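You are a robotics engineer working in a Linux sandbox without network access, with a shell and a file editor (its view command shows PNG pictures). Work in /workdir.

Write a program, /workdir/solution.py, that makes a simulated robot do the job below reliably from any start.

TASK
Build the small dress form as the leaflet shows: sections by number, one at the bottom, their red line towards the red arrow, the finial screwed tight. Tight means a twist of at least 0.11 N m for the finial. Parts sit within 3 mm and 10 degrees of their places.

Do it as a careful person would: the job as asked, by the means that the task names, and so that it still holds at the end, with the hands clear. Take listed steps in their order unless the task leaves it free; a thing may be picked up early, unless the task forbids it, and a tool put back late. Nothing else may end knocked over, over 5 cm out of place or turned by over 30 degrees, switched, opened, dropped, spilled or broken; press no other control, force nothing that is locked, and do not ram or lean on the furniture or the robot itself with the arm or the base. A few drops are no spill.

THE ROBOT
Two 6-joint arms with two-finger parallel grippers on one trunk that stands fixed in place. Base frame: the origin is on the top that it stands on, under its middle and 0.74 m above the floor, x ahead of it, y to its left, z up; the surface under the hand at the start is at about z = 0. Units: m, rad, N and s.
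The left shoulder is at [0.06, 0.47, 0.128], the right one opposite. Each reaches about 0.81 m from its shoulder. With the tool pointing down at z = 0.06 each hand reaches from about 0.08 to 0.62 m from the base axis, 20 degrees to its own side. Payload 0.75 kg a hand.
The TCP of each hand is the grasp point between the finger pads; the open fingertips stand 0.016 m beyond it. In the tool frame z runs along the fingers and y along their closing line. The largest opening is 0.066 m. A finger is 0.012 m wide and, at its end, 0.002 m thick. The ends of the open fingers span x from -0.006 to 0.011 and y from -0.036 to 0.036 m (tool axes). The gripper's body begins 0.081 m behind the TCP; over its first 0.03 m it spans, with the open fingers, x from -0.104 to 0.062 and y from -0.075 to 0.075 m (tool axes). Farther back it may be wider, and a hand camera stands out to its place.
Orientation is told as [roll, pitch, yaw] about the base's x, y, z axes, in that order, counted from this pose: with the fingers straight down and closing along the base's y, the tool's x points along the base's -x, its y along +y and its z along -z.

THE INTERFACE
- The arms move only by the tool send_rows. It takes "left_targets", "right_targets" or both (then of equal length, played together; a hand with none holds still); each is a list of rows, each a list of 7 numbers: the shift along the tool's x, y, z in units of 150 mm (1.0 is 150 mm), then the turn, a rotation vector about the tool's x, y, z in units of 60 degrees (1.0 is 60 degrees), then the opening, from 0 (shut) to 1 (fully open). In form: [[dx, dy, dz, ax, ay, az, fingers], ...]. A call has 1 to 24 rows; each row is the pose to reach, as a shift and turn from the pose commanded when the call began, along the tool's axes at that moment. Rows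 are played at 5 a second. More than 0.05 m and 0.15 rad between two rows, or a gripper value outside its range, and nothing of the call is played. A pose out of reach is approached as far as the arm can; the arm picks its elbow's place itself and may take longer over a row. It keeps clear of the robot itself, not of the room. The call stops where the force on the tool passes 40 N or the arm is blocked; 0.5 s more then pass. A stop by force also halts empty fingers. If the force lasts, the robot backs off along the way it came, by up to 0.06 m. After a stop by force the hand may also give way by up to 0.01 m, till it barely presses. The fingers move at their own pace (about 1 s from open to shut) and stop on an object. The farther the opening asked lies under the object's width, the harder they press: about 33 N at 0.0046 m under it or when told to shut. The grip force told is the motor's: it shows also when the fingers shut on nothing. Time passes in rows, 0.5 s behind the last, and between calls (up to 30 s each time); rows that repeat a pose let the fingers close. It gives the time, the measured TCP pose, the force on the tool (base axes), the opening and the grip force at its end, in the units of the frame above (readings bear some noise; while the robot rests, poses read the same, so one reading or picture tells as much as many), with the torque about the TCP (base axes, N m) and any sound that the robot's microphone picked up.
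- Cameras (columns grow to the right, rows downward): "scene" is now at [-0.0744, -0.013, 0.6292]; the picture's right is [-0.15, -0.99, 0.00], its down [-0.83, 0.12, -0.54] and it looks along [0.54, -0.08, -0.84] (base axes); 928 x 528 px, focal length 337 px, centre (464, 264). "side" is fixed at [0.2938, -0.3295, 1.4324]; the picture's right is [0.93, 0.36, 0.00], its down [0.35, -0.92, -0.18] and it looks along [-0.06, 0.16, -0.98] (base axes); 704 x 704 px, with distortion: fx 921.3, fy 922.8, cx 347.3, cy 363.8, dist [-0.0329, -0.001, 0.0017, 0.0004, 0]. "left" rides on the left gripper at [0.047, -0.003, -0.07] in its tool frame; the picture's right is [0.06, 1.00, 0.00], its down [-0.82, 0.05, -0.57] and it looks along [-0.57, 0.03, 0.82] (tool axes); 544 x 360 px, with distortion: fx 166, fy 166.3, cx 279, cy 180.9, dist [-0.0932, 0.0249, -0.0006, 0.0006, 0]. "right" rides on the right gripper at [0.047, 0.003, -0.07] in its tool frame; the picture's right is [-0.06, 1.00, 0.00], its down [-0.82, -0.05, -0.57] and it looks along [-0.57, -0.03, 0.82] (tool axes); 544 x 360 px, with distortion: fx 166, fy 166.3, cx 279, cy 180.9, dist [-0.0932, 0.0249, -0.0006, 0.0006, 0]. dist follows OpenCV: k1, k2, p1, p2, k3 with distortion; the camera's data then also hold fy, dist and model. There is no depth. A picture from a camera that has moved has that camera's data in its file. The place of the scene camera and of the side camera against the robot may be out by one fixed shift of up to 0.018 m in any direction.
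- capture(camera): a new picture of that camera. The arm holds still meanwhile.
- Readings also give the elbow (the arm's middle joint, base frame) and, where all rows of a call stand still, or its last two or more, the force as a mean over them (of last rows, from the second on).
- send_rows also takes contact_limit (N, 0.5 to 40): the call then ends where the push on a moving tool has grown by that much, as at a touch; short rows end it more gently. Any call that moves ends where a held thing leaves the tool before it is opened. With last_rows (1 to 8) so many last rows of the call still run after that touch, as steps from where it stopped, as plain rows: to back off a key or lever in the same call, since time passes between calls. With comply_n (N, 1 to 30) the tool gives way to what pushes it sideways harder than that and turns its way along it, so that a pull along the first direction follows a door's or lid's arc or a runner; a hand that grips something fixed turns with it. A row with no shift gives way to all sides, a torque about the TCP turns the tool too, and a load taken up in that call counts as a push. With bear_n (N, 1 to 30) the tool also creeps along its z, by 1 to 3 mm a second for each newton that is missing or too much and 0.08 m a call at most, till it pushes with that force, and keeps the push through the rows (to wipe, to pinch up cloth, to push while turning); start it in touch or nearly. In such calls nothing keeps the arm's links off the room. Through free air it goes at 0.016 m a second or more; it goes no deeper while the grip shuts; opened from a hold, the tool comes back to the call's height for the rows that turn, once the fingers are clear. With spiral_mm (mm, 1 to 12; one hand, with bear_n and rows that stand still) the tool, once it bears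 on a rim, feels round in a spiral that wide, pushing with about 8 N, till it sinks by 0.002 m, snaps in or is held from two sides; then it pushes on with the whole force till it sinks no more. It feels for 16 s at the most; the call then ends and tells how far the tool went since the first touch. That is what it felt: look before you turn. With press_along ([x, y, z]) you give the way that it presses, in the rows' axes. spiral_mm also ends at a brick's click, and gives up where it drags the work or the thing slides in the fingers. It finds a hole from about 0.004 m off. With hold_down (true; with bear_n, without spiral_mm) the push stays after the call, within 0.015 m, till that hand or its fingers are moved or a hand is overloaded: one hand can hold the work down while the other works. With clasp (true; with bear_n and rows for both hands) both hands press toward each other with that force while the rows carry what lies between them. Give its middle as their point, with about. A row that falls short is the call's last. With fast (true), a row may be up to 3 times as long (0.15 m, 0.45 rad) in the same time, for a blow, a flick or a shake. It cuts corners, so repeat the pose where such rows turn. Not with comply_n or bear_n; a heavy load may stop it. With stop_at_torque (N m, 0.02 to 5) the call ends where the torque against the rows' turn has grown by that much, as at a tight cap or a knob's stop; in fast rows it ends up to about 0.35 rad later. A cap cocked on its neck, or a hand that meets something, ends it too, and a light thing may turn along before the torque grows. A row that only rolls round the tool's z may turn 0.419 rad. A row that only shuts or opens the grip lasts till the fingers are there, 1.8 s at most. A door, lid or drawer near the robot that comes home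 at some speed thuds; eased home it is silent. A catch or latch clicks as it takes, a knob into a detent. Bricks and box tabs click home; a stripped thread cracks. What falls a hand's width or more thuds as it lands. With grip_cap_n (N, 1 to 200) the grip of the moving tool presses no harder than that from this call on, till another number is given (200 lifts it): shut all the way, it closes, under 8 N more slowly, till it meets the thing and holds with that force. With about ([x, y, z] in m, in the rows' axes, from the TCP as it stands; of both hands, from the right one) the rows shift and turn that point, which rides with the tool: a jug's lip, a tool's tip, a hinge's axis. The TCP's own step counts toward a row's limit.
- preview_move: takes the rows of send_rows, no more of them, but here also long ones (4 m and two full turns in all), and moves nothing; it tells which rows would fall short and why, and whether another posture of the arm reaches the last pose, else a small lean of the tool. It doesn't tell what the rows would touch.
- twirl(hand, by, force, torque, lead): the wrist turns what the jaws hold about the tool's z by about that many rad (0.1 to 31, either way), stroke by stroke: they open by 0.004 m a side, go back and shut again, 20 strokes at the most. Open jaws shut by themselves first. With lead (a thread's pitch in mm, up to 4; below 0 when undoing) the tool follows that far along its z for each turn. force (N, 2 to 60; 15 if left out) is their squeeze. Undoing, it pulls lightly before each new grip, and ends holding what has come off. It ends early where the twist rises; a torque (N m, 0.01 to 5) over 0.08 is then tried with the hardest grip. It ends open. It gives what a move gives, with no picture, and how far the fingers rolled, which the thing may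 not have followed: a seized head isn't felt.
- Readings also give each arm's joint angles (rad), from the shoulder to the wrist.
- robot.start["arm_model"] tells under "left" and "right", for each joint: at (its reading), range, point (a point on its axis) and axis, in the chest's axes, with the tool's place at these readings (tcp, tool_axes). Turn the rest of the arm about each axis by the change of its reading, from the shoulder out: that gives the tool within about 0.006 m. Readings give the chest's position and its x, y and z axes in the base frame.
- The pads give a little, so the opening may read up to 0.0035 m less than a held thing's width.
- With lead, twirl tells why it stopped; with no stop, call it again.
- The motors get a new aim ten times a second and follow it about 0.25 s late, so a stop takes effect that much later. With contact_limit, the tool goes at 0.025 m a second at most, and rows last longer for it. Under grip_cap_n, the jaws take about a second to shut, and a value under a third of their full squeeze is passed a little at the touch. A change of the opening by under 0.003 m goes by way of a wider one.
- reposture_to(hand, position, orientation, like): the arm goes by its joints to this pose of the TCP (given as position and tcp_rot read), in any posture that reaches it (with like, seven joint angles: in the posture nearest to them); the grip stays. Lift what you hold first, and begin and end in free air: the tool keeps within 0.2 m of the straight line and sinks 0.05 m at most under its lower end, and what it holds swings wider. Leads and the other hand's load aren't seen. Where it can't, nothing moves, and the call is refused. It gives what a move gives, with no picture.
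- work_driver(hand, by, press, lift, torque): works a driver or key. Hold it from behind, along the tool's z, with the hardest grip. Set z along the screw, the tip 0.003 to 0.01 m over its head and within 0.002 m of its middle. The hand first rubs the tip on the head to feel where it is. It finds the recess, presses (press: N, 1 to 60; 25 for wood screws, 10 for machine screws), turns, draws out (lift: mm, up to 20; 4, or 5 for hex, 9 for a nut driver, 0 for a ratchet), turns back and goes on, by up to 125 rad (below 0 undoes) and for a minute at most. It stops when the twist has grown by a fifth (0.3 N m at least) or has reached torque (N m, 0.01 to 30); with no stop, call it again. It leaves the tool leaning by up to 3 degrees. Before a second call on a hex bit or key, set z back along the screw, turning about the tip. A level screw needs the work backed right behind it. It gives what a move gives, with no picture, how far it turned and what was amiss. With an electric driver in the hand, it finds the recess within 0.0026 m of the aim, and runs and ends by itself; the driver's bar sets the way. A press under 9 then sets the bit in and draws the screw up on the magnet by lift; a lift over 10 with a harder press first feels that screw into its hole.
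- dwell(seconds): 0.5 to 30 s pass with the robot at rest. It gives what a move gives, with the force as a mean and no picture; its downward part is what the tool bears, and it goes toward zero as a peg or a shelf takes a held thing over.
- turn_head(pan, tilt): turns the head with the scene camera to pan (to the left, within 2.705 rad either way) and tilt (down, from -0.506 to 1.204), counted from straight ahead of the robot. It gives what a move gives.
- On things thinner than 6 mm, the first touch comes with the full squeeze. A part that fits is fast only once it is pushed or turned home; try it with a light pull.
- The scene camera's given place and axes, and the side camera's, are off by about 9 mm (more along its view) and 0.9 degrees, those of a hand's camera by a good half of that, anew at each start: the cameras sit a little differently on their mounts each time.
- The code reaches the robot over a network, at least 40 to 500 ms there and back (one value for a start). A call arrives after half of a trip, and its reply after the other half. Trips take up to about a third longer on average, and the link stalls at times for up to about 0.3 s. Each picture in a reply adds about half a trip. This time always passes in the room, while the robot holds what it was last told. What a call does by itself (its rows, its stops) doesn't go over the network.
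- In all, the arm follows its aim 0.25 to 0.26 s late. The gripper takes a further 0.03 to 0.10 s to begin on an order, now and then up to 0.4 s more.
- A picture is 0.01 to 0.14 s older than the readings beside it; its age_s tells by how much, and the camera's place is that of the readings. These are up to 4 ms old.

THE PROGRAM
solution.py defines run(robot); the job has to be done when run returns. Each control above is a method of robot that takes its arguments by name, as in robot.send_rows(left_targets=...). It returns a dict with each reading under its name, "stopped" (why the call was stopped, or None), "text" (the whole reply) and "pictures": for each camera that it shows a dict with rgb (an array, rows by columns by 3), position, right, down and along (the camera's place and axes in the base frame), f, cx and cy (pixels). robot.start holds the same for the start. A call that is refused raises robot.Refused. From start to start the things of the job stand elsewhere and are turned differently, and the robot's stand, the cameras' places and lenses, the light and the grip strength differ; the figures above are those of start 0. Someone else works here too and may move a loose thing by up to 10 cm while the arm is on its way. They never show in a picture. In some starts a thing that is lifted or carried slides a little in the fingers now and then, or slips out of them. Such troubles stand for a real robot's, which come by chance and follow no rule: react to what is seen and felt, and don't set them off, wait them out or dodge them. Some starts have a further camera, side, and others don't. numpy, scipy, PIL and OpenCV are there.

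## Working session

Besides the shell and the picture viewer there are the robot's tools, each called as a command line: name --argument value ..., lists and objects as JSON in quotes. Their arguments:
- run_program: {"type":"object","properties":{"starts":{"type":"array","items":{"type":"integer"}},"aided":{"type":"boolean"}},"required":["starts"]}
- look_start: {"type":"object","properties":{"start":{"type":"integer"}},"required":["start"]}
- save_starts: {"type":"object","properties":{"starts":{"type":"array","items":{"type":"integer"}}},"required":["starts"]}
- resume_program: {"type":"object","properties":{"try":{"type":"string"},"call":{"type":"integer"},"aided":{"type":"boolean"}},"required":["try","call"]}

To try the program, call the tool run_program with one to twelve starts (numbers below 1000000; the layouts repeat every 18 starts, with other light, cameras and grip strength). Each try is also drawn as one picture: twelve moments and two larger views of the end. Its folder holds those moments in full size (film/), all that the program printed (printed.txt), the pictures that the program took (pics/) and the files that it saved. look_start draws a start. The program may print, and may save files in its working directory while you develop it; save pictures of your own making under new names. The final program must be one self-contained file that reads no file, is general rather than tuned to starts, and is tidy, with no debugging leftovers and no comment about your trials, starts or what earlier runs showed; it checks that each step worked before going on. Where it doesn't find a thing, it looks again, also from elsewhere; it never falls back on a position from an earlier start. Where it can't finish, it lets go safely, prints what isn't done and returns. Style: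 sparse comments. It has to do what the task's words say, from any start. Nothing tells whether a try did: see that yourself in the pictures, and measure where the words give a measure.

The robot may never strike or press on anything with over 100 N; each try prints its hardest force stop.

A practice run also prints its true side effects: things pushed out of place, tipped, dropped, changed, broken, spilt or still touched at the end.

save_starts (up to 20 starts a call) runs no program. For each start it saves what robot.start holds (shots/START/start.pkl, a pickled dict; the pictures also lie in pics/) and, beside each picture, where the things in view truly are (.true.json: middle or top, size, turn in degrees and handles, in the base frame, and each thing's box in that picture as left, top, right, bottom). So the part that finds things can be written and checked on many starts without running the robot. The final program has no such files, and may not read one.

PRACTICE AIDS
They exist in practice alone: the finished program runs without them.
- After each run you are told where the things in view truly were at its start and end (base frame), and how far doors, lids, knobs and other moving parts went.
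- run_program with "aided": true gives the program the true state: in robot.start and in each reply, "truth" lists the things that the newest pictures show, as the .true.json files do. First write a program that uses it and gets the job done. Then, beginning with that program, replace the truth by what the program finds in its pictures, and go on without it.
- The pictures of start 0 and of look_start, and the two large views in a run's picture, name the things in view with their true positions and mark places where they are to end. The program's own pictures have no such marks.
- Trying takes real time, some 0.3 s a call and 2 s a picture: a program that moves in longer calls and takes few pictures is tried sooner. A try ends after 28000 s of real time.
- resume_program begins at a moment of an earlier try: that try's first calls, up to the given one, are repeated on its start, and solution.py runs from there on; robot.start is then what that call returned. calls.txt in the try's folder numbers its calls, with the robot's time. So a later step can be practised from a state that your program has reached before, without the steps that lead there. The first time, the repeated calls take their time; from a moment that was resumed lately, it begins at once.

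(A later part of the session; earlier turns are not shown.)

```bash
        arm.grip(0, grip_cap_n=200)
        miss = (part.pose(hand.p) - arm.pose.p) @ target.R
        arm.load, arm.in_hand, part.pose = part, hand.inv + miss * [1, 0, 1], None
        note('gripped %.1f' % (arm.gap * 1e3), fmt(miss), fe(part, arm.held))  #D
        if not arm.holding:
            raise Trouble(f'the grip on the {part.name} failed')
        arm.line(raised(arm.pose, 0.05), speed=0.06, rest=0)
        fault(self, 'lifted', arm, part)  #D
        if spot:
            self.set_down(arm, spot)

    def drag(self, arm, part, hand, spot):
        target, step = part.pose @ hand, (spot.p - part.pose.p) * [1, 1, 0]
        arm.grip(0.001)
        arm.line(raised(target, 0.015), speed=0.06)
        arm.settle(raised(target, 0.015), 0.002)
        part.pose = None
        arm.line(target, target + step, speed=0.025, free=False)
        note('dragged', ft(TN[part.name]), arm.force)  #D
        arm.line(raised(target + step, 0.06))
        arm.grip(OPEN)

    def let_go(self, arm, pose):
        arm.grip(OPEN)
        part, arm.load = arm.load, None
        part.pose, part.last_seen, part.views = pose, pose or part.last_seen, []

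    def set_down(self, arm, spot):
        target = off_floor(spot @ arm.in_hand.inv)
        self.go(arm, raised(target, 0.035), rest=1)
        arm.line(raised(target, -0.003), speed=0.04, free=False)
        note('set down', fmt(arm.held - spot), fe(arm.load, arm.held))  #D
        if (arm.pose - target)[2] > 0.008:
            self.strays.append(footprint(arm.load, spot))
            raise Trouble(f'the {arm.load.name} does not come down on the board')
        self.let_go(arm, spot)
        arm.line(raised(target, 0.05), rest=0)

    def face(self, arm, part):
        """Counts the turn of a held part that has no front from the side on which the arm stands."""
        turn = np.arctan2(-arm.in_hand.R[1, 0], arm.in_hand.R[1, 1])
        arm.in_hand = arm.in_hand @ upright(0 * Z, turn - self.fitting_grasp(arm, part)[0] * DEG)

    def measure_hold(self, arm):
        """Measures how a part sits in the fingers; gives the scene camera's view."""
        part, own, scene = arm.load, arm.look(), self.scene()
        LOG['views'][-1]['what'] = LOG['views'][-2]['what'] = ('above', part.name); LOG['views'][-1]['held'] = arm.held.p, arm.held.R  #D
        if part is self.pole:
            end, ends = Pose(-Z * POLE / 2), [(own, pole_edges(0, 0.045)), (scene, pole_edges(0.003, 0.045))]
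            quality, seen = fit_held([*ends, (scene, pole_edges(0.08, POLE))], arm.held @ end,
                                     [0.002, 0.004, 0.004, 0.02, 0.02, 0], arm.pose @ PAD, 2)
            seen = seen @ end.inv
        else:
            quality, seen = fit_held([(own, part.outline), (scene, part.outline)], arm.held,
                                     [0.001, 0.003, 0.003, 0.06, 0.02, 0.03], arm.pose @ PAD, 10)
            seen = alike(part, seen, arm.held)
        note('in hand %.2f' % quality, fmt(seen - arm.held), 'err', fe(part, seen), 'gap %.1f' % (arm.gap * 1e3))  #D
        if not arm.holding or quality < 0.22:
            raise Trouble(f'the {part.name} is not to be seen in the fingers')
        arm.in_hand = arm.pose.inv @ seen
        return scene

    def check_hold(self, arm):
        """As measure_hold, and makes sure that the part can still be fitted as it is held."""
        part, scene = arm.load, self.measure_hold(arm)
        self.watch_foot(scene)
        slid = norm((arm.in_hand.inv @ PAD).p - part.hold) > 0.008 or arm.held.tilt > 10 * DEG
        if slid and part is not self.pole or self.room_to_fit(arm, part, arm.in_hand.inv) < 0.002:
            raise Trouble(f'the {part.name} has slipped in the fingers')
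        return scene

    def plant(self, arm):
        end = lambda: arm.in_hand @ Pose(-Z * POLE / 2)
        depth = lambda: (self.socket - arm.pose @ end())[2]
        self.go(arm, raised(self.socket, 0.04) @ end().inv, rest=0)
        for x, y in FEELS:
            arm.line(raised(self.socket, 0.025) @ end().inv)
            self.check_hold(arm)
            if arm.held.tilt > 4 * DEG:
                continue
            mouth = self.socket + np.array([x, y, 0]) * 0.0012
            arm.line(raised(mouth, 0.015) @ end().inv, raised(mouth, 0.005) @ end().inv, speed=0.03)
            arm.settle(raised(mouth, 0.004), 0.0008, end())
            arm.line(raised(mouth, -0.01) @ end().inv, speed=0.015, free=False)
            state(arm, 'probe', fmt(arm.pose @ end() - self.socket))  #D
            if depth() > 0.004:
                arm.line(raised(mouth, -SOCKET - 0.005) @ end().inv, speed=0.02, free=False)
                state(arm, 'push', fmt(arm.pose @ end() - self.socket))  #D
                if depth() > SOCKET - 0.007:
                    return
        raise Trouble('the pole does not go into the foot')

    def find_tip(self, views):
        """The pole's upper end; the pole has some play in the foot."""
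        foot, top = raised(self.socket, -SOCKET), self.built[-1]
        low = 0.04 if top is self.pole else self.seat(top).p[2] + top.height / 2 + 0.002 - foot.p[2]
        if low > POLE - 0.02:
            return np.r_[top.pose.p[:2], foot.p[2] + POLE]
        quality, pose = fit_edges([(view, pole_edges(low, POLE - 0.002)) for view in views], foot, [0, 0, 0, 0.02, 0.02, 0])
        T = truth('pole')  #D
        if T: note('tip %.2f' % quality, fmt(pose(Z * POLE) - self.socket.p), 'err', fmt(pose(Z * POLE) - (2 * T.p - [-0.05, 0, 0.02])))  #D
        return pose(Z * POLE)

    def thread(self, arm, part, depth):
        """Sets a part over the pole's tip and lowers it by some depth."""
        over = raised(self.socket, POLE - SOCKET + part.height / 2)
        at = lambda rise: raised(over, rise) @ arm.in_hand.inv
        self.go(arm, at(0.012 + part.width / 2))
        for x, y in FEELS:
            view = self.check_hold(arm)
            over.p[:2] = self.find_tip(self.pole.views + [view])[:2] + np.array([x, y]) * 0.002
            self.pole.views = []
            arm.line(at(0.014), at(0.006), speed=0.05)
            arm.settle(raised(over, 0.005), 0.0008 if part is self.finial else 0.0013, arm.in_hand)
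            arm.line(at(-0.012), speed=0.02, free=False)
            note('probe', fmt(arm.held - over), arm.force, fe(part, arm.held))  #D
            if depth > 0.01 and (arm.held - over)[2] < -0.005:
                arm.line(at(-depth - 0.006), speed=0.03, free=False)
                note('probe', fmt(arm.held - over), arm.force, fe(part, arm.held))  #D
            if (arm.held - over)[2] < -depth:
                return
            arm.line(at(0.012 + part.width / 2), speed=0.05)
        raise Trouble(f'the {part.name} does not go onto the pole')

    def stack(self, arm, part):
        self.thread(arm, part, 0.022 if part.height > 0.02 else 0.005)
        seat = self.seat(part)
        arm.line(raised(seat, 0.007) @ arm.in_hand.inv, speed=0.06, free=False)
        note('low', fmt(arm.held - seat), arm.force, fe(part, arm.held))  #D
        if (arm.held - seat)[2] > 0.02:
            raise Trouble(f'the {part.name} sticks on the pole')
        arm.settle(raised(seat, 0.005), 0.001, arm.in_hand)
        arm.line(raised(seat, -0.003) @ arm.in_hand.inv, speed=0.02, free=False)
        note('seated', fmt(arm.held - seat), arm.force, fe(part, arm.held))  #D

    def back_off(self, arm):
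        arm.line(arm.pose + (0.015 * Z - 0.075 * unit(arm.pose.R[:, 2] * [1, 1, 0])), rest=0)

    def fit(self, part):
        rise = THREAD * (part is self.finial)
        if not part.pose and self.seated(part, rise):
            return
        arm = self.fetch(part)
        if not part.digit:
            self.face(arm, part)
        if part is self.pole:
            self.plant(arm)
        elif part is self.finial:
            self.thread(arm, part, 0.003)
        else:
            self.stack(arm, part)
        self.let_go(arm, raised(self.seat(part), rise))
        self.back_off(arm)
        if not self.seated(part, rise):
            raise Trouble(f'the {part.name} is not in its place')

    def stance(self):
        """The arm that can swing farthest round the finial, its middle heading, and the swing to each side."""
        ball, posts = self.finial.pose(self.finial.hold), self.posts([self.pole, self.finial])
        for swing, arm in itertools.product(np.array([50, 40, 30, 20]) * DEG, self.arms[::-1]):
            middle = np.arctan2(*(ball - arm.shoulder)[1::-1])
            hands = [tool(ball, middle + angle, 54 * DEG) @ PAD.inv for angle in np.linspace(-swing, swing, 9)]
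            if passable(arm, hands, posts) > 0:
                return arm, middle, swing
        raise Lost('no hand can turn the finial')

    def screw(self, offset, turning):
        """Turns the finial till the wrist feels the twist twice running; then two squeezes centre it."""
        arm, middle, reach = self.stance()
        ball = self.seat(self.finial)(self.finial.hold) + offset
        rise = np.clip(self.finial.pose(self.finial.hold)[2] - ball[2], 0.001, 0.001 + THREAD)
        at = lambda angle: tool(ball + Z * rise, middle + angle, 54 * DEG) @ PAD.inv
        drift, stops = np.zeros(3), 0

        def swing(end, step=0.125, **options):
            start = wrap(arm.pose.yaw + np.pi - middle)
            angles = np.linspace(start, end, int(abs(end - start) / step) + 2)[1:]
            arm.follow([arm.joints(arm.reading_for(at(a) + drift * (reach - a) / (2 * reach))) for a in angles], **options)

        def regrip(angle, within):
            arm.grip(0.042)
            swing(angle, rest=1)
            arm.settle(at(angle), within)
            arm.grip(0, grip_cap_n=24)
            if abs(arm.gap - self.finial.width) > 0.005:
                raise Trouble('the fingers have missed the finial')

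        self.park(but=arm)
        self.go(arm, raised(at(0), 0.035))
        arm.look()
        arm.line(at(0), speed=0.05)
        for _ in range(28 * turning):
            regrip(reach, 0.0015)
            rise = max(rise - PITCH * reach / np.pi, 0.001)
            try:
                swing(-reach, 0.06 if stops else 0.125, rest=0, free=False, stop_at_torque=TIGHT)
                drift, stops = np.clip(drift + 0.5 * (at(-reach).p - arm.pose.p), -0.005, 0.005), 0
            except Stopped:
                if 'torque' not in str(arm.reply['stopped']):
                    raise
                stops += 1
            note('stroke', _, stops, '%.0f' % (wrap(arm.pose.yaw + np.pi - middle) / DEG), fmt((arm.pose @ PAD).p - ball - Z * rise), '%.2f' % arm.torque[2], *[ft(n)[6:-8] for n in ('finial', 'pole', 'foot')])  #D
            if stops == 2:
                break
        drift = np.zeros(3)
        for angle in 0.8 * reach, -0.8 * reach:
            regrip(angle, 0.0008)
            note('squeeze', fmt((arm.pose @ PAD).p - ball - Z * rise), ft('finial'), ft('pole'))  #D
        arm.grip(OPEN)
        self.back_off(arm)
        return stops == 2 or not turning

    def tighten(self):
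        offset, tight = np.zeros(3), False
        for _ in range(4):
            if self.finial not in self.built:
                self.fit(self.finial)
            tight = self.screw(offset, not tight)
            if self.seated(self.finial):
                miss = self.finial.pose.p - self.seat(self.finial).p
                tight = tight and miss[2] < 0.0025
                if tight and norm(miss[:2]) < 0.0018:
                    return
                offset -= 0.6 * miss * [1, 1, 0]
        raise Lost('the finial is not tight and upright')

    def recover(self):
        """Frees the hands, laying what they hold on the board, and has a fresh look."""
        for arm in self.arms if self.socket else []:
            at_pole = norm((arm.pose.p - self.socket.p)[:2]) < 0.03
            if arm.holding:
                top = self.socket.p[2] + (POLE if self.built else 0.03) * at_pole
                arm.line(raised(arm.pose, max(top - arm.held(arm.load.cloud)[:, 2].min(), 0.01)), speed=0.06)
                with contextlib.suppress(Trouble):
                    self.measure_hold(arm)
                spot = self.resting_spot(arm, arm.load, arm.in_hand.inv)
                if not spot:
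                    raise Lost(f'there is no room to lay the {arm.load.name} down')
                self.set_down(arm, spot)
                continue
            if arm.load or arm.opening < 1:
                arm.grip(OPEN)
            if at_pole or arm.load is self.pole:
                self.back_off(arm)
            if arm.pose.p[2] < 0.1:
                arm.line(raised(arm.pose, 0.05))
            arm.load = None
        self.park()
        if self.built and not self.seated(self.built[-1]):
            print('The last part is no longer in its place.')

    def persist(self, step, *arguments):
        """Tries a step till it works, tidying up after each failure."""
        for attempt in range(6):
            try:
                if attempt:
                    self.recover()
                if self.arms: checkpoint(self, arguments[0].name if arguments else step.__name__)  #D
                return step(*arguments)
            except Lost:
                raise
            except Trouble as trouble:
                print(f'Trying again: {trouble}.')
                note('TROUBLE', ft(TN[arguments[0].name]) if arguments else '')  #D
        raise Lost('it went wrong too often')


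def run(robot):
    robot = Spy(robot)  #D
    job = Job(robot)
    if CP: job = restore(robot, CP); job.begin = lambda: 0  #D
    try:
        job.persist(job.begin)
        for part in job.parts:
            if part in job.built: continue  #D
            job.persist(job.fit, part)
        job.persist(job.tighten)
        print('The dress form is built and its finial is tight.')
    except (Trouble, robot.Refused) as trouble:
        for _ in range(3):
            with contextlib.suppress(Trouble, robot.Refused):
                job.recover()
                break
        missing = [f'fitting the {part.name}' for part in job.parts if part not in job.built]
        print(f'Stopped because {trouble}. Not done: {", ".join(missing + ["tightening the finial"])}.')
    note('END', *[p.name[:2] + fe(p, job.seat(p), -1) for p in job.parts], ft('foot'))  #D
E
cat > src/x0.py <<'E'
plain_run = run
def run(robot):
    import traceback
    try: plain_run(robot)
    except Exception: traceback.print_exc(file=__import__('sys').stdout)
    finally: dump(); print((' ' * 250 + '\n') * 9 + '.')
E
echo "def fault(job, where, arm, part): pass" >> src/dbg.py
sed -i "s/base dbg arm kit see plan job/base dbg arm kit see plan bench job/" lib.py
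python3 - <<'E'
from sub import sub
sub('dry.py',"Job.inspect=Job.survey=lambda *a:None","Job.inspect=Job.survey=Job.watch_foot=lambda *a:None; lib.fit_held=lambda s,p,*a:lib.fit_edges(s,p)\n    od=Job.drag\n    def drag(self,arm,part,hand,spot): od(self,arm,part,hand,spot); part.pose=spot\n    Job.drag=drag")
sub('dry.py',"'' if a[6]=='None' else '>'","'' if a[6]=='None' else '>' if a[5]=='pick' else 'DRAG'")
sub('dry.py',"j.fit(p)\n","j.persist(j.fit,p)\n        OUT.append('%s%.0f'%(j.stance()[0].name,j.stance()[2]/DEG)); j.screw(np.zeros(3),s==0)\n")
E
(python3 dry.py 0 1 2 3 4 5 6 7 8 &  python3 dry.py 9 10 11 12 13 14 15 16 17; wait) | cut -c1-300
```

```text
9 pe:l54 sr:r56 s1:r56 s2:l56 s3:r0> s3:r56 s4:l42 s5:r15> s5:r42 s6:l0> s6:l42 s7:r42 ne:l42 fl:r54 right50 560s cpu 8
10 pe:l54 sr:r45> sr:r56 s1:r0> s1:r56 s2:l56 s3:r0> s3:r56 s4:l42 s5:r42 s6:l42 s7:r42 ne:l42 fl:r54 right50 560s cpu 9
11 pe:l54 sr:r56 s1:r56 s2:l0> s2:l56 s3:r0> s3:r56 s4:l42 s5:r42 s6:l42 s7:r42 ne:l42 fl:r54 right50 539s cpu 6
12 pe:l54 sr:r56 s1:r56 s2:l0> s2:l56 s3:r56 s4:l0> s4:l42 s5:r42 s6:l42 s7:r0> s7:r42 ne:l42 fl:r90> fl:r45> fl:r54 right50 613s cpu 8
13 pe:l54 sr:r56 s1:r0> s1:r56 s2:l56 s3:r0> s3:r56 s4:l56 s5:r42 s6:l42 s7:r0> s7:r42 ne:l42 fl:r54 right50 572s cpu 7
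14 pe:l54 sr:r56 s1:r56 s2:l0> s2:l56 s3:r0> s3:r56 s4:l42 s5:r42 s6:l0> s6:l42 s7:r42 ne:l42 fl:r54 right50 572s cpu 8
15 pe:l54 sr:r56 s1:r0> s1:r56 s2:l0> s2:l56 s3:r56 s4:l56 s5:r42 s6:l42 s7:r42 ne:l42 fl:r54 right50 540s cpu 7
16 pe:l54 sr:r56 s1:r56 s2:l56 s3:r56 s4:l42 s5:r42 s6:l42 s7:r42 ne:l0> ne:l42 fl:r54 right50 509s cpu 8
17 pe:l54 sr:r56 s1:r56 s2:l0> s2:l56 s3:r0> s3:r56 s4:l42 s5:r0> s5:r42 s6:l42 s7:r0> s7:r42 ne:l42 fl:r54 right50 590s cpu 10
0 pe:l54 sr:r56 s1:r0> s1:r56 s2:l0> s2:l56 s3:r56 s4:l0> s4:l42 s5:r0> s5:r42 s6:l0> s6:l42 s7:r42 ne:l42 fl:r54 right50 869s cpu 10
1 pe:l54 sr:r56> sr:r56 s1:r0> s1:r56 s2:l0> s2:l56 s3:r56 s4:l42 s5:r0> s5:r42 s6:l0> s6:l42 s7:r42 ne:l42 fl:r54 right50 606s cpu 10
2 pe:l54 sr:r56 s1:r56 s2:l0> s2:l56 s3:r56 s4:l42 s5:r42 s6:l0> s6:l42 s7:r42 ne:l42 fl:r56> fl:r54 right50 556s cpu 8
3 pe:l54 sr:r56 s1:r56 s2:l0> s2:l56 s3:r0> s3:r56 s4:l0> s4:l42 s5:r42 s6:l42 s7:r42 ne:l42 fl:r45> fl:r54 right50 575s cpu 8
4 pe:l54 sr:r56 s1:r56 s2:l56 s3:r56 s4:l42 s5:r42 s6:l42 s7:r42 ne:l42 fl:r56> fl:r54 right50 507s cpu 7
5 pe:l54 sr:r56 s1:r0> s1:r56 s2:l0> s2:l56 s3:r0> s3:r56 s4:l0> s4:l42 s5:r42 s6:l42 s7:r42 ne:l42 fl:r54 right50 567s cpu 9
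6 pe:l54 sr:r56> sr:r56 s1:r0> s1:r56 s2:l0> s2:l56 s3:r56 s4:l0> s4:l42 s5:r0> s5:r42 s6:l45> s6:l42 s7:r0> s7:r42 ne:l42 fl:r45> fl:r54 right50 682s cpu 12
7 pe:l54 sr:r56 s1:r0> s1:r56 s2:l0> s2:l56 s3:r56 s4:l42 s5:r42 s6:l42 s7:r0> s7:r42 ne:l42 fl:r54 right50 567s cpu 8
8 pe:l54 sr:r56 s1:r0> s1:r56 s2:l0> s2:l56 s3:r0> s3:r56 s4:l42 s5:r42 s6:l42 s7:r42 ne:l42 fl:r54 right50 560s cpu 8
```

```bash
cd /workdir && ls && wc -l src/*
```

```text
all.txt
build.py
dry.py
ev.py
fit4.pkl
geo.py
lib.py
mk.py
mont.py
o1
o2
old
pics
runs
shots
solution.py
src
start0
sub.py
t.py
t1.py
t2.py
t3.py
t4.py
t5.py
t6.py
t7.py
v
  216 src/arm.py
  236 src/base.py
  206 src/bench.py
   86 src/dbg.py
  433 src/job.py
  140 src/kit.py
  119 src/plan.py
  222 src/see.py
    6 src/x0.py
   23 src/x1.py
   68 src/x2.py
   26 src/x3.py
 1781 total
```

```bash
cd /workdir && cat src/base.py src/dbg.py src/arm.py
```

```text
"""Builds the dress form: pole, spacer, sections one to seven, neck piece, finial.

All places are in the board's frame: origin on the table under the board's middle, x ahead, z up.
The grid on the board calibrates the cameras and, through them, the arms.
"""
import contextlib
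import itertools

import cv2
import numpy as np
from scipy import ndimage
from scipy.spatial.transform import Rotation

X, Y, Z = np.eye(3)
DEG = np.pi / 180
DOWN = np.diag([-1.0, 1.0, -1.0])
MAT = 0.009
BOARD = np.array([0.14, 0.43])
GRID = 0.05
MAT_COLOUR = np.array([96.0, 120.0, 97.0])


class Trouble(Exception):
    """A step did not work."""


class Stopped(Trouble):
    """A move ended early."""


class Lost(Trouble):
    """Trying again would not help."""


def rot(vector):
    return Rotation.from_rotvec(vector).as_matrix()


def rotvec(matrix):
    return Rotation.from_matrix(matrix).as_rotvec()


def norm(v):
    return np.linalg.norm(v, axis=-1)


def unit(v):
    return v / np.maximum(norm(v), 1e-12)[..., None]


def dot(a, b):
    return (a * b).sum(-1)


def wrap(value, period=2 * np.pi):
    return (value + period / 2) % period - period / 2


def ramp(value, low, high):
    return np.clip((value - low) / (high - low), 0, 1)


class Pose:
    def __init__(self, p=(0, 0, 0), R=np.eye(3)):
        self.p, self.R = np.array(p, float), np.array(R, float)

    def __matmul__(self, other):
        return Pose(self(other.p), self.R @ other.R)

    def __call__(self, points):
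        return np.asarray(points) @ self.R.T + self.p

    def __add__(self, step):
        """Shifted by three numbers, and turned about its own origin by three more."""
        return Pose(self.p + step[:3], rot(step[3:]) @ self.R if len(step) > 3 else self.R)

    def __sub__(self, other):
        return np.r_[self.p - other.p, rotvec(self.R @ other.R.T)]

    @property
    def inv(self):
        return Pose(-self.p @ self.R, self.R.T)

    @property
    def yaw(self):
        return np.arctan2(self.R[1, 0], self.R[0, 0])

    @property
    def tilt(self):
        return np.arccos(np.clip(self.R[2, 2], -1, 1))


def upright(p, yaw=0.0):
    return Pose(p, rot(Z * yaw))


def tool(p, heading, lean=0.0):
    """A hand pose whose fingers point down, swung towards the heading by the lean."""
    return Pose(p, rot(Z * heading) @ rot(-Y * lean) @ DOWN)


class View:
    """A picture with its camera; the colours are balanced on the green mat."""

    def __init__(self, picture, gains=1.0):
        self.raw = np.asarray(picture['rgb'])[..., :3].astype(np.float32)
        smooth = cv2.GaussianBlur(self.raw, (0, 0), 1.0)
        green = (np.log(smooth + 8) @ [-1.2, 2, -0.8] > 0.33) & (smooth[..., 1] > 25)
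        self.green = cv2.morphologyEx(green.astype(np.uint8), cv2.MORPH_CLOSE, np.ones((5, 5), np.uint8))
        self.gains = MAT_COLOUR / np.median(smooth[green], axis=0) if green.sum() > 12000 else gains
        self.rgb = (self.raw * self.gains).astype(np.float32)
        axes = np.array([picture['right'], picture['down'], picture['along']]).T
        self.told = Pose(picture['position'], rot(rotvec(axes)))
        self.pose = self.told
        self.focal = np.array([picture['f'], picture.get('fy', picture['f'])])
        self.centre = np.array([picture['cx'], picture['cy']]) - 0.5
        self.dist = np.array(picture.get('dist', np.zeros(5)), float)

    def distortion(self, x, y):
        k1, k2, p1, p2, k3 = self.dist
        r = np.minimum(x * x + y * y, 6)
        return (1 + r * (k1 + r * (k2 + r * k3)),
                2 * p1 * x * y + p2 * (r + 2 * x * x), p1 * (r + 2 * y * y) + 2 * p2 * x * y)

    def project(self, points):
        q = (points - self.pose.p) @ self.pose.R
        depth = np.maximum(q[..., 2], 0.1 * norm(q) + 1e-9)
        x, y = q[..., 0] / depth, q[..., 1] / depth
        gain, dx, dy = self.distortion(x, y)
        return np.stack([x * gain + dx, y * gain + dy], -1) * self.focal + self.centre

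    def rays(self, pixels):
        """Directions in the camera's axes."""
        u, v = np.moveaxis((pixels - self.centre) / self.focal, -1, 0)
        x, y = u, v
        for _ in range(24):
            gain, dx, dy = self.distortion(x, y)
            x, y = (x + (u - dx) / gain) / 2, (y + (v - dy) / gain) / 2
        return np.stack([x, y, np.ones_like(x)], -1)

    def on_level(self, pixels, height):
        rays = self.rays(np.asarray(pixels, float)) @ self.pose.R.T
        return self.pose.p + rays * ((height - self.pose.p[2]) / np.minimum(rays[..., 2], -1e-3))[..., None]


def grid_points(view):
    """Rays to the mat's lines, the axis that each line fixes, metres per pixel across it, and a weight."""
    mat = cv2.erode(view.green, np.ones((7, 7), np.uint8), borderValue=0)
    gy, gx = np.gradient(cv2.GaussianBlur(np.log(view.rgb.mean(2) + 10), (0, 0), 1.1))
    (xy, xx), yy = np.gradient(gx), np.gradient(gy, axis=0)
    curve = np.hypot((xx - yy) / 2, xy) - (xx + yy) / 2
    on = (mat > 0) & (curve > 0.008)
    angle = 0.5 * np.arctan2(2 * xy[on], (xx - yy)[on]) + np.pi / 2
    across = np.c_[np.cos(angle), np.sin(angle)]
    offset = across * (0.8 * dot(np.c_[gx[on], gy[on]], across) / curve[on])[:, None]
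    pixels = np.argwhere(on)[:, ::-1] + offset
    places = view.on_level(pixels, MAT)
    along = np.abs(view.on_level(pixels + across[:, ::-1] * [1, -1], MAT) - places)[:, :2]
    axis = along.argmin(1)
    scale = np.abs(view.on_level(pixels + across, MAT) - places)[np.arange(len(axis)), axis] + 1e-5
    keep = ((np.abs(offset).max(1, initial=0) < 0.52) & (along.min(1, initial=1) < 0.4 * scale) & (scale < 0.004)
            & (norm(places - view.pose.p) < max(0.5, 1.5 * view.pose.p[2])))
    return view.rays(pixels[keep]), axis[keep], scale[keep], np.minimum(curve[on][keep] / 0.02, 1)


def fit_grid(view, search=0.0):
    """The camera's pose from the mat's grid, with its information matrix, or None."""
    rays, axis, scale, weight = grid_points(view)
    if min(np.sum(axis == 0), np.sum(axis == 1)) < 30:
        return None
    origin = np.array([GRID / 2, 0])
    index = np.arange(len(axis))

    def refine(pose):
        for width in (5, 4, 3, 2, 1.5, 1, 1, 0.7, 0.7):
            way = rays @ pose.R.T
            way = way * ((MAT - pose.p[2]) / np.minimum(way[:, 2], -1e-3))[:, None]
            miss = wrap((pose.p + way)[index, axis] - origin[axis], GRID) / scale
            normal = np.eye(3)[axis] - np.outer(way[index, axis] / way[:, 2], Z)
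            slope = np.c_[normal, np.cross(way, normal)] / scale[:, None]
            trust = weight / (1 + (miss / width) ** 2) ** 2
            information = slope.T @ (slope * trust[:, None])
            pose = pose + np.linalg.solve(information + np.diag([1e4] * 3 + [1e2] * 3), -slope.T @ (trust * miss))
        return weight[np.abs(miss) < 0.8].sum() / weight.sum(), pose, information

    starts = [view.pose]
    if search:
        some = np.argsort(scale)[:len(axis) * 4 // 5:max(1, len(axis) // 400)]
        turns = rot(list(itertools.product(np.arange(-search, search + 1e-6, 2 * DEG), repeat=3))) @ view.pose.R
        way = np.einsum('kij,nj->kni', turns, rays[some])
        run = np.where(axis[some] == 0, way[..., 0], way[..., 1]) / np.maximum(-way[..., 2], 1e-3)
        found = []
        for rise in np.linspace(-0.016, 0.016, 5):
            place = run * (view.pose.p[2] + rise - MAT) + (view.pose.p[:2] - origin)[axis[some]]
            phase = (np.exp(2j * np.pi / GRID * place) * weight[some]) @ np.eye(2)[axis[some]]
            strength = np.abs(phase).sum(1)
            for k in np.argsort(-strength)[:2]:
                shift = np.r_[-np.angle(phase[k]) * GRID / (2 * np.pi), rise]
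                found.append((strength[k], Pose(view.pose.p + shift, turns[k])))
        starts += [pose for _, pose in sorted(found, key=lambda f: -f[0])[:4]]
    share, pose, information = max(map(refine, starts), key=lambda f: f[0])
    pose.p[:2] = view.pose.p[:2] + wrap(pose.p[:2] - view.pose.p[:2], GRID)
    return (pose, information) if share > 0.65 else None


def fit_board(view):
    """As fit_grid, for a camera that may be out by a whole square: the board's outline settles which."""
    fit = fit_grid(view, 8 * DEG)
    if fit is None:
        return None
    guess, view.pose = view.pose, fit[0]
    lit = view.rgb[::3, ::3].max(2) > 60
    places = view.on_level(np.argwhere(lit)[:, ::-1] * 3, MAT)[:, :2]
    green = view.green[::3, ::3][lit] > 0

    def misfit(shift):
        inside = (np.abs(places + shift[:2]) < BOARD).all(1)
        return np.sum(inside != green) + 4 * (norm(fit[0].p + shift - guess.p) / 0.02) ** 2

    shifts = [np.array([i, j, 0]) * GRID for i in (-1, 0, 1) for j in (-1, 0, 1)]
    return fit[0] + min(shifts, key=misfit), fit[1]


def find_board(view):
    """The rough pose of the robot's base in the board's frame, or None."""
    green = cv2.morphologyEx(view.green, cv2.MORPH_OPEN, np.ones((5, 5), np.uint8))
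    labels, count = ndimage.label(cv2.dilate(green, np.ones((25, 25), np.uint8)))
    found = []
    for k in range(1, count + 1):
        places = view.on_level(np.argwhere((labels == k) & (green > 0))[::3, ::-1], MAT)[:, :2]
        middle, size, angle = cv2.minAreaRect(places.astype(np.float32))
        if size[0] > size[1]:
            size, angle = size[::-1], angle + 90
        found.append((norm(np.array(size) - 2 * BOARD), upright([*middle, 0], wrap(angle * DEG, np.pi)).inv))
    error, base = min(found, key=lambda f: f[0], default=(1, None))
    return base if error < 0.12 else None
import pickle, time
LOG = {'views': [], 'moves': []}
TRUTH = {}
CLOCK = [0, 0]
def fmt(d):
    d = np.asarray(d, float)
    return '[' + ' '.join('%.1f' % x for x in d[:3] * 1e3) + (' | ' + ' '.join('%.1f' % x for x in d[3:] / DEG) if len(d) > 3 else '') + ']'
def fp(p):
    return 'None' if p is None else fmt(p.p) + ' yaw %.1f tilt %.1f' % (p.yaw / DEG, p.tilt / DEG)
def note(*a):
    print('%4d %5.0fs v%d' % (CLOCK[1], CLOCK[0], len(LOG['views'])), *a)
def truth(name):
    k = [n for n in TRUTH if name in n]
    if not k: return None
    t = TRUTH[k[0]]; b = TRUTH['dress form kit board']
    W = upright([*b['centre'][:2], 0], (b['yaw'] + 90) * DEG).inv
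    P = W @ upright(t['centre'], t['yaw'] * DEG); P.t = t['tilt']
    return P
def ft(name):
    t = truth(name)
    return '' if t is None else '(true %s yaw %.0f tilt %d)' % (fmt(t.p), t.yaw / DEG, t.t)
class Spy:
    def __init__(s, robot):
        s.r = robot; s.start = robot.start; s.Refused = robot.Refused; s.see(robot.start)
    def see(s, r):
        for t in r.get('truth') or []: TRUTH[t['name']] = t
        if 'clock' in r: CLOCK[0] = r['clock']
    def __getattr__(s, n):
        def f(**k):
            CLOCK[1] += 1
            r = getattr(s.r, n)(**k); s.see(r)
            extra = [l for l in r['text'].split('\n') if not l.startswith(('clock', 'left_', 'right_', 'chest', 'head', 'taken', 'left joints', 'right joints')) and 'every row is in reach' not in l]
            if extra: note('   >>', n, {a: b for a, b in k.items() if 'targets' not in a}, ' / '.join(extra))
            return r
        return f
def keep_view(name, view, arm=None, fit=None):
    d = dict(name=name, call=CLOCK[1], png=cv2.imencode('.png', view.raw.astype(np.uint8))[1], pose=(view.pose.p, view.pose.R), focal=view.focal, centre=view.centre, dist=view.dist, gains=view.gains, truth=dict(TRUTH),
             fit=fit and (fit[0].p, fit[0].R, fit[1]))
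    if arm: d.update(read=(arm.read.p, arm.read.R), aim=(arm.aim.p, arm.aim.R), tcp=(arm.pose.p, arm.pose.R), eye=(arm.eye.p, arm.eye.R), mount=(arm.mount.p, arm.mount.R), gap=arm.gap, force=arm.force, torque=arm.torque, base=(arm.base.p, arm.base.R))
    LOG['views'].append(d)
def keep_move(arm, options):
    LOG['moves'].append(dict(name=arm.name, call=CLOCK[1], t=CLOCK[0], read=(arm.read.p, arm.read.R), aim=(arm.aim.p, arm.aim.R), q=arm.joints(arm.read), qa=arm.joints(arm.aim), force=arm.force, torque=arm.torque, gap=arm.gap, options=options))
def state(arm, *a):
    note(arm.name, *a, 'at', fmt(arm.pose.p), 'lag', fmt(arm.read - arm.aim), 'F', arm.force, 'T', arm.torque, 'gap %.1f' % (arm.gap * 1e3))
def dump():
    pickle.dump(LOG, open('log.pkl', 'wb'))
TN = {'pole': 'pole', 'spacer': 'spacer', 'neck piece': 'neck', 'finial': 'finial', **{f'section {k + 1}': n for k, n in enumerate('thigh hip belly waist rib bust shoulder'.split())}}
def true_pose(part):
    P = truth(TN[part.name])
    return P and P @ Pose([0, -part.hold[1], 0])

def plain(o, parts):
    if isinstance(o, Pose): return ('Pose', o.p, o.R)
    if isinstance(o, Part): return ('Part', parts.index(o))
    if isinstance(o, (list, tuple)): return ('L' if isinstance(o, list) else 'T', [plain(x, parts) for x in o])
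    if isinstance(o, (View, Arm, Spy)): return ('V', None)
    return ('V', o.copy() if isinstance(o, np.ndarray) else o)
def unplain(o, parts):
    if o[0] == 'Pose': return Pose(o[1], o[2])
    if o[0] == 'Part': return parts[o[1]]
    if o[0] in 'LT': return (list if o[0] == 'L' else tuple)(unplain(x, parts) for x in o[1])
    return o[1]
def checkpoint(job, label):
    f = lambda o, skip: {k: plain(v, job.parts) for k, v in vars(o).items() if k not in skip}
    start = {k: v for k, v in job.robot.start.items() if k != 'pictures'}
    LOG.setdefault('cp', {})[CLOCK[1]] = dict(label=label, job=f(job, ('robot', 'arms', 'parts')), arms=[f(a, ('robot', 'reply')) for a in job.arms], poses=plain([p.pose for p in job.parts], job.parts), truth=dict(TRUTH), clock=list(CLOCK), start=start)
    note('CHECKPOINT', label)
def restore(robot, cp):
    job = Job(robot)
    new = dict(TRUTH); TRUTH.update(cp['truth']); TRUTH.update(new); CLOCK[1] = cp['clock'][1]
    for k, v in cp['job'].items(): setattr(job, k, unplain(v, job.parts))
    for p, pose in zip(job.parts, unplain(cp['poses'], job.parts)): p.pose = pose
    job.arms = []
    for d in cp['arms']:
        a = Arm.__new__(Arm); a.robot = robot
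        for k, v in d.items(): setattr(a, k, unplain(v, job.parts))
        job.arms.append(a)
    return job

def fe(part, pose, sign=1):
    T = truth(TN[part.name])
    if pose is None: return 'None'
    if T is None: return fp(pose) if sign > 0 else ''
    d = pose(part.hold * Y) - T.p
    return '<%.1f %.1f %.1f%s t%.0f/%d>' % (*(d * 1e3 * sign), ' y%.0f' % (sign * wrap(pose.yaw - T.yaw) / DEG) if part.digit else '', pose.tilt / DEG, T.t)
def fault(job, where, arm, part): pass
OPEN = 0.066
PAD = Pose([0.0035, 0, 0.008])
DEAD_BAND = np.array([2, 9, 6, 3, 3, 3]) / 1000


class Arm:
    """One arm: its kinematics, its calibration against the board, and its moves."""

    def __init__(self, robot, name, base):
        self.robot, self.name, self.base = robot, name, base
        self.side = 1 if name == 'left' else -1
        model = robot.start['arm_model'][name]
        shoulder, elbow, wrist, tcp = np.array([model['point'][k] for k in (1, 3, 5)] + [model['tcp']])
        self.shoulder = base(shoulder + robot.start['chest position'])
        self.lengths = norm(elbow - shoulder), norm(wrist - elbow), norm(tcp - wrist)
        self.limits = np.array(model['range'])[[0, 1, 3, 4, 5, 6]]
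        outward = unit((wrist - shoulder) * [1, 1, 0])
        self.crook = np.arctan2((elbow - shoulder) @ outward, (elbow - shoulder)[2]) - model['at'][1]
        self.take(robot.start)
        self.aim, self.lead = self.read, np.zeros(6)
        self.opening = 1.0
        self.load = self.in_hand = None
        self.mount = self.read.inv @ base @ View(robot.start['pictures'][name]).told
        self.evidence = np.eye(self.sensitivity(self.read, self.read.p).shape[1])
        self.moments = np.zeros(len(self.evidence))
        self.errors = np.zeros(len(self.evidence))
        self.local = self.read.p, np.zeros(6)
        self.gains = 1.0

    def take(self, reply):
        get = lambda key: np.array(reply[f'{self.name}_{key}'], float)
        self.read = self.base @ Pose(get('position'), Rotation.from_euler('xyz', get('tcp_rot')).as_matrix() @ DOWN)
        self.force, self.torque, self.gap = get('force'), get('torque'), float(get('finger_gap'))
        self.reply = reply

    def chain(self, q):
        """Elbow, wrist, TCP, the forearm's axes and the tool's axes, for one or many joint sets."""
        q = np.asarray(q)
        upper = Rotation.from_euler('ZY', np.stack([q[..., 0], q[..., 1] + self.crook], -1))
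        fore = Rotation.from_euler('ZY', np.stack([q[..., 0], q[..., 1] + q[..., 2]], -1))
        hand = fore * Rotation.from_euler('ZYZ', q[..., 3:])
        elbow = self.shoulder + upper.apply(Z * self.lengths[0])
        wrist = elbow + fore.apply(Z * self.lengths[1])
        return elbow, wrist, wrist + hand.apply(Z * self.lengths[2]), fore.as_matrix(), hand.as_matrix()

    def joints(self, pose):
        a, b, c = self.lengths
        way = pose.p - c * pose.R[:, 2] - self.shoulder
        bend = np.arccos(np.clip((way @ way - a * a - b * b) / (2 * a * b), -1, 1))
        rise = np.arctan2(norm(way[:2]), way[2]) - np.arctan2(b * np.sin(bend), a + b * np.cos(bend))
        heading = np.arctan2(way[1], way[0])
        m = (rot(Z * heading) @ rot(Y * (rise + bend))).T @ pose.R
        return np.array([heading, rise - self.crook, bend + self.crook, np.arctan2(m[1, 2], m[0, 2]),
                         np.arccos(np.clip(m[2, 2], -1, 1)), np.arctan2(m[2, 1], -m[2, 0])])

    def slack(self, read):
        """How far the joints stay from their ends and from straight, in radians."""
        q = self.joints(read)
        return min((q - self.limits[:, 0]).min(), (self.limits[:, 1] - q).min(), q[2] - self.crook - 0.25, q[4] - 0.2)

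    def axes(self, q):
        elbow, wrist, _, fore, hand = self.chain(q)
        bend = fore @ rot(Z * q[3])[:, 1]
        return (np.array([self.shoulder, self.shoulder, elbow, wrist, wrist, wrist]),
                np.array([Z, fore[:, 1], fore[:, 1], fore[:, 2], bend, hand[:, 2]]))

    def sensitivity(self, read, point):
        """How the camera's mount, the base, joint offsets and sag each shift and turn a point of the hand."""
        at, axes = self.axes(self.joints(read))
        jacobian = np.c_[np.cross(axes, point - at), axes].T
        masses = (at[2], 0.9, 2), (at[3], 0.6, 3), ((at[3] + read.p) / 2, 0.7, 5)
        load = sum(dot(np.cross(c - at, -9.8 * m * Z), axes) * (np.arange(6) < n) for c, m, n in masses)
        return np.c_[np.kron(np.diag([0.004, 0.007]), read.R), np.eye(6)[:, :3] * [0.02, 0.02, 0.0005],
                     0.035 * jacobian, 0.004 * (jacobian * load)[:, 1:5]]

    def true_for(self, read):
        place, rest = self.local
        near = np.exp(-(norm(read.p - place) / 0.15) ** 2)
        return read + (self.sensitivity(read, read.p)[:, 6:] @ self.errors[6:] + near * rest)

    def reading_for(self, pose):
        read = pose
        for _ in range(2):
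            read = read + (pose - self.true_for(read))
        return read

    @property
    def pose(self):
        return self.true_for(self.read)

    @property
    def held(self):
        return self.pose @ self.in_hand

    @property
    def holding(self):
        return self.load is not None and 0.8 * self.load.width - 0.002 < self.gap < self.load.width + 0.002

    @property
    def eye(self):
        """The camera in the tool's frame."""
        return self.mount + self.errors[:6] * np.repeat([0.004, 0.007], 3)

    def look(self, picture=None, search=2 * DEG):
        """A view from the hand; where it shows the grid, the calibration learns from it."""
        view = View(picture or self.robot.capture(camera=self.name)['pictures'][self.name], self.gains)
        self.gains = view.gains
        self.local = self.read.p, np.zeros(6)
        view.pose = self.pose @ self.eye
        fit = fit_grid(view, search) if self.moments.any() else fit_board(view)
        view.fitted = fit is not None and (search > 2 * DEG or norm(fit[0].p - view.pose.p) < 0.015)
        if view.fitted:
            blur = np.linalg.inv(fit[1] + np.eye(6))
            play = np.diag([0.0007] * 3 + [0.003] * 3) ** 2
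            slope = self.sensitivity(self.read, (self.read @ self.mount).p)
            weighted = slope.T @ np.linalg.inv(blur + play)
            surprise = fit[0] - self.pose @ self.eye
            self.moments += weighted @ (surprise + slope @ self.errors)
            self.evidence += weighted @ slope
            self.errors = np.linalg.solve(self.evidence, self.moments)
            rest = play @ np.linalg.solve(blur + play, fit[0] - self.pose @ self.eye)
            self.local = self.read.p, (self.pose @ self.eye + rest) @ self.eye.inv - self.pose
            note(self.name, 'look', fmt(surprise), 'rest', fmt(rest))  #D
        view.pose = self.pose @ self.eye
        keep_view(self.name, view, self, fit)  #D
        return view

    def rows(self, aims):
        rows, turn = [], np.zeros(3)
        for aim in aims:
            step = self.aim.inv @ aim
            short = rotvec(step.R)
            turn = min(short, short - 2 * np.pi * unit(short), key=lambda way: norm(way - turn))
            rows.append([*map(float, np.r_[step.p / 0.15, turn / (60 * DEG)]), self.opening])
        return {f'{self.name}_targets': rows}

    def poses(self, q):
        _, _, places, _, axes = self.chain(q)
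        return list(map(Pose, places, axes))

    def send(self, aims, **options):
        for first in range(0, len(aims), 24):
            batch = aims[first:first + 24]
            try:
                self.take(self.robot.send_rows(**self.rows(batch), **options))
            except self.robot.Refused as refusal:
                self.relax()
                raise Trouble(f'a move was refused ({refusal})')
            self.aim = batch[-1]
            keep_move(self, options)  #D
            if self.reply['stopped'] or 'out of reach' in self.reply['text']:
                self.aim, self.lead = self.read, np.zeros(6)
                raise Stopped(f'the {self.name} arm stopped short ({self.reply["stopped"] or "out of reach"})')

    def follow(self, path, rest=3, free=True, **options):
        """Moves through joint sets, the aim leading each joint by its friction's dead band."""
        at, aims = self.joints(self.read), []
        for q in path:
            moves = np.abs(q - at) > 0.002
            self.lead = np.where(moves, np.sign(q - at) * DEAD_BAND, self.lead)
            at = np.where(moves, q, at)
            aims.append(q + self.lead)
        self.send(self.poses(aims + aims[-1:] * rest), **options)
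        if free:
            self.relax()

    def relax(self):
        """In free air, what is left between aim and reading is sag, and later moves keep it."""
        self.aim = self.poses([self.joints(self.read) + self.lead])[0]

    def path(self, poses, speed):
        at, path = self.read, []
        for pose in poses:
            step = self.reading_for(pose) - at
            count = int(max(norm(step[:3]) / (0.2 * speed), norm(step[3:]) / 0.1)) + 1
            path += [self.joints(at + step * (k + 1) / count) for k in range(count)]
            at = at + step
        return path

    def line(self, *poses, speed=0.1, **options):
        self.follow(self.path(poses, speed), **options)

    def settle(self, pose, within=0.001, frame=Pose(), way=-Z):
        """Comes at a pose anew, every joint turning as it will further along the way, till a frame of the hand is there."""
        self.relax()
        for _ in range(4):
            miss = pose - self.pose @ frame
            if norm(np.cross(miss[:3], way)) < within and abs(miss[:3] @ way) < 0.0025 and norm(miss[3:]) < DEG:
                break
            goal = (pose + np.clip(-0.3 * miss, -0.0004, 0.0004)) @ frame.inv
            q, onward = [self.joints(self.reading_for(goal + way * gone)) for gone in (0, 0.01)]
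            back = q - onward - np.sign(onward - q) * DEAD_BAND
            self.follow([q + back * share for share in (1, 1, 0.7, 0.4, 0.15, 0)])
            note(self.name, '  settle', _, fmt(miss), '->', fmt(pose - self.pose @ frame))  #D

    def sweep(self, route, **options):
        self.follow(self.spaced(route), **options)

    def reaches(self, route, poses):
        """Whether the robot would play a route and some poses after it without meeting itself."""
        path = self.spaced(route)
        aims = self.poses(path[::-len(path) // 16][::-1]) + [self.reading_for(pose) for pose in poses]
        return f'{self.name} hand would fall short' not in self.robot.preview_move(**self.rows(aims))['text']

    def spaced(self, route):
        q = np.vstack([np.linspace(a, b, 400) for a, b in zip(route, route[1:])])
        _, _, places, _, axes = self.chain(q)
        turns = norm(rotvec(axes[1:] @ axes[:-1].transpose(0, 2, 1)))
        cost = np.r_[0, np.cumsum(np.maximum(norm(np.diff(places, axis=0)) / 0.033, turns / 0.1))]
        stops = np.linspace(0, cost[-1], int(cost[-1]) + 2)[1:]
        return q[np.searchsorted(cost, stops - 1e-9)]

    def grip(self, width, **options):
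        self.opening = float(np.clip(width / OPEN, 0, 1))
        with contextlib.suppress(Stopped):
            self.send([self.aim] * 2, **options)
```

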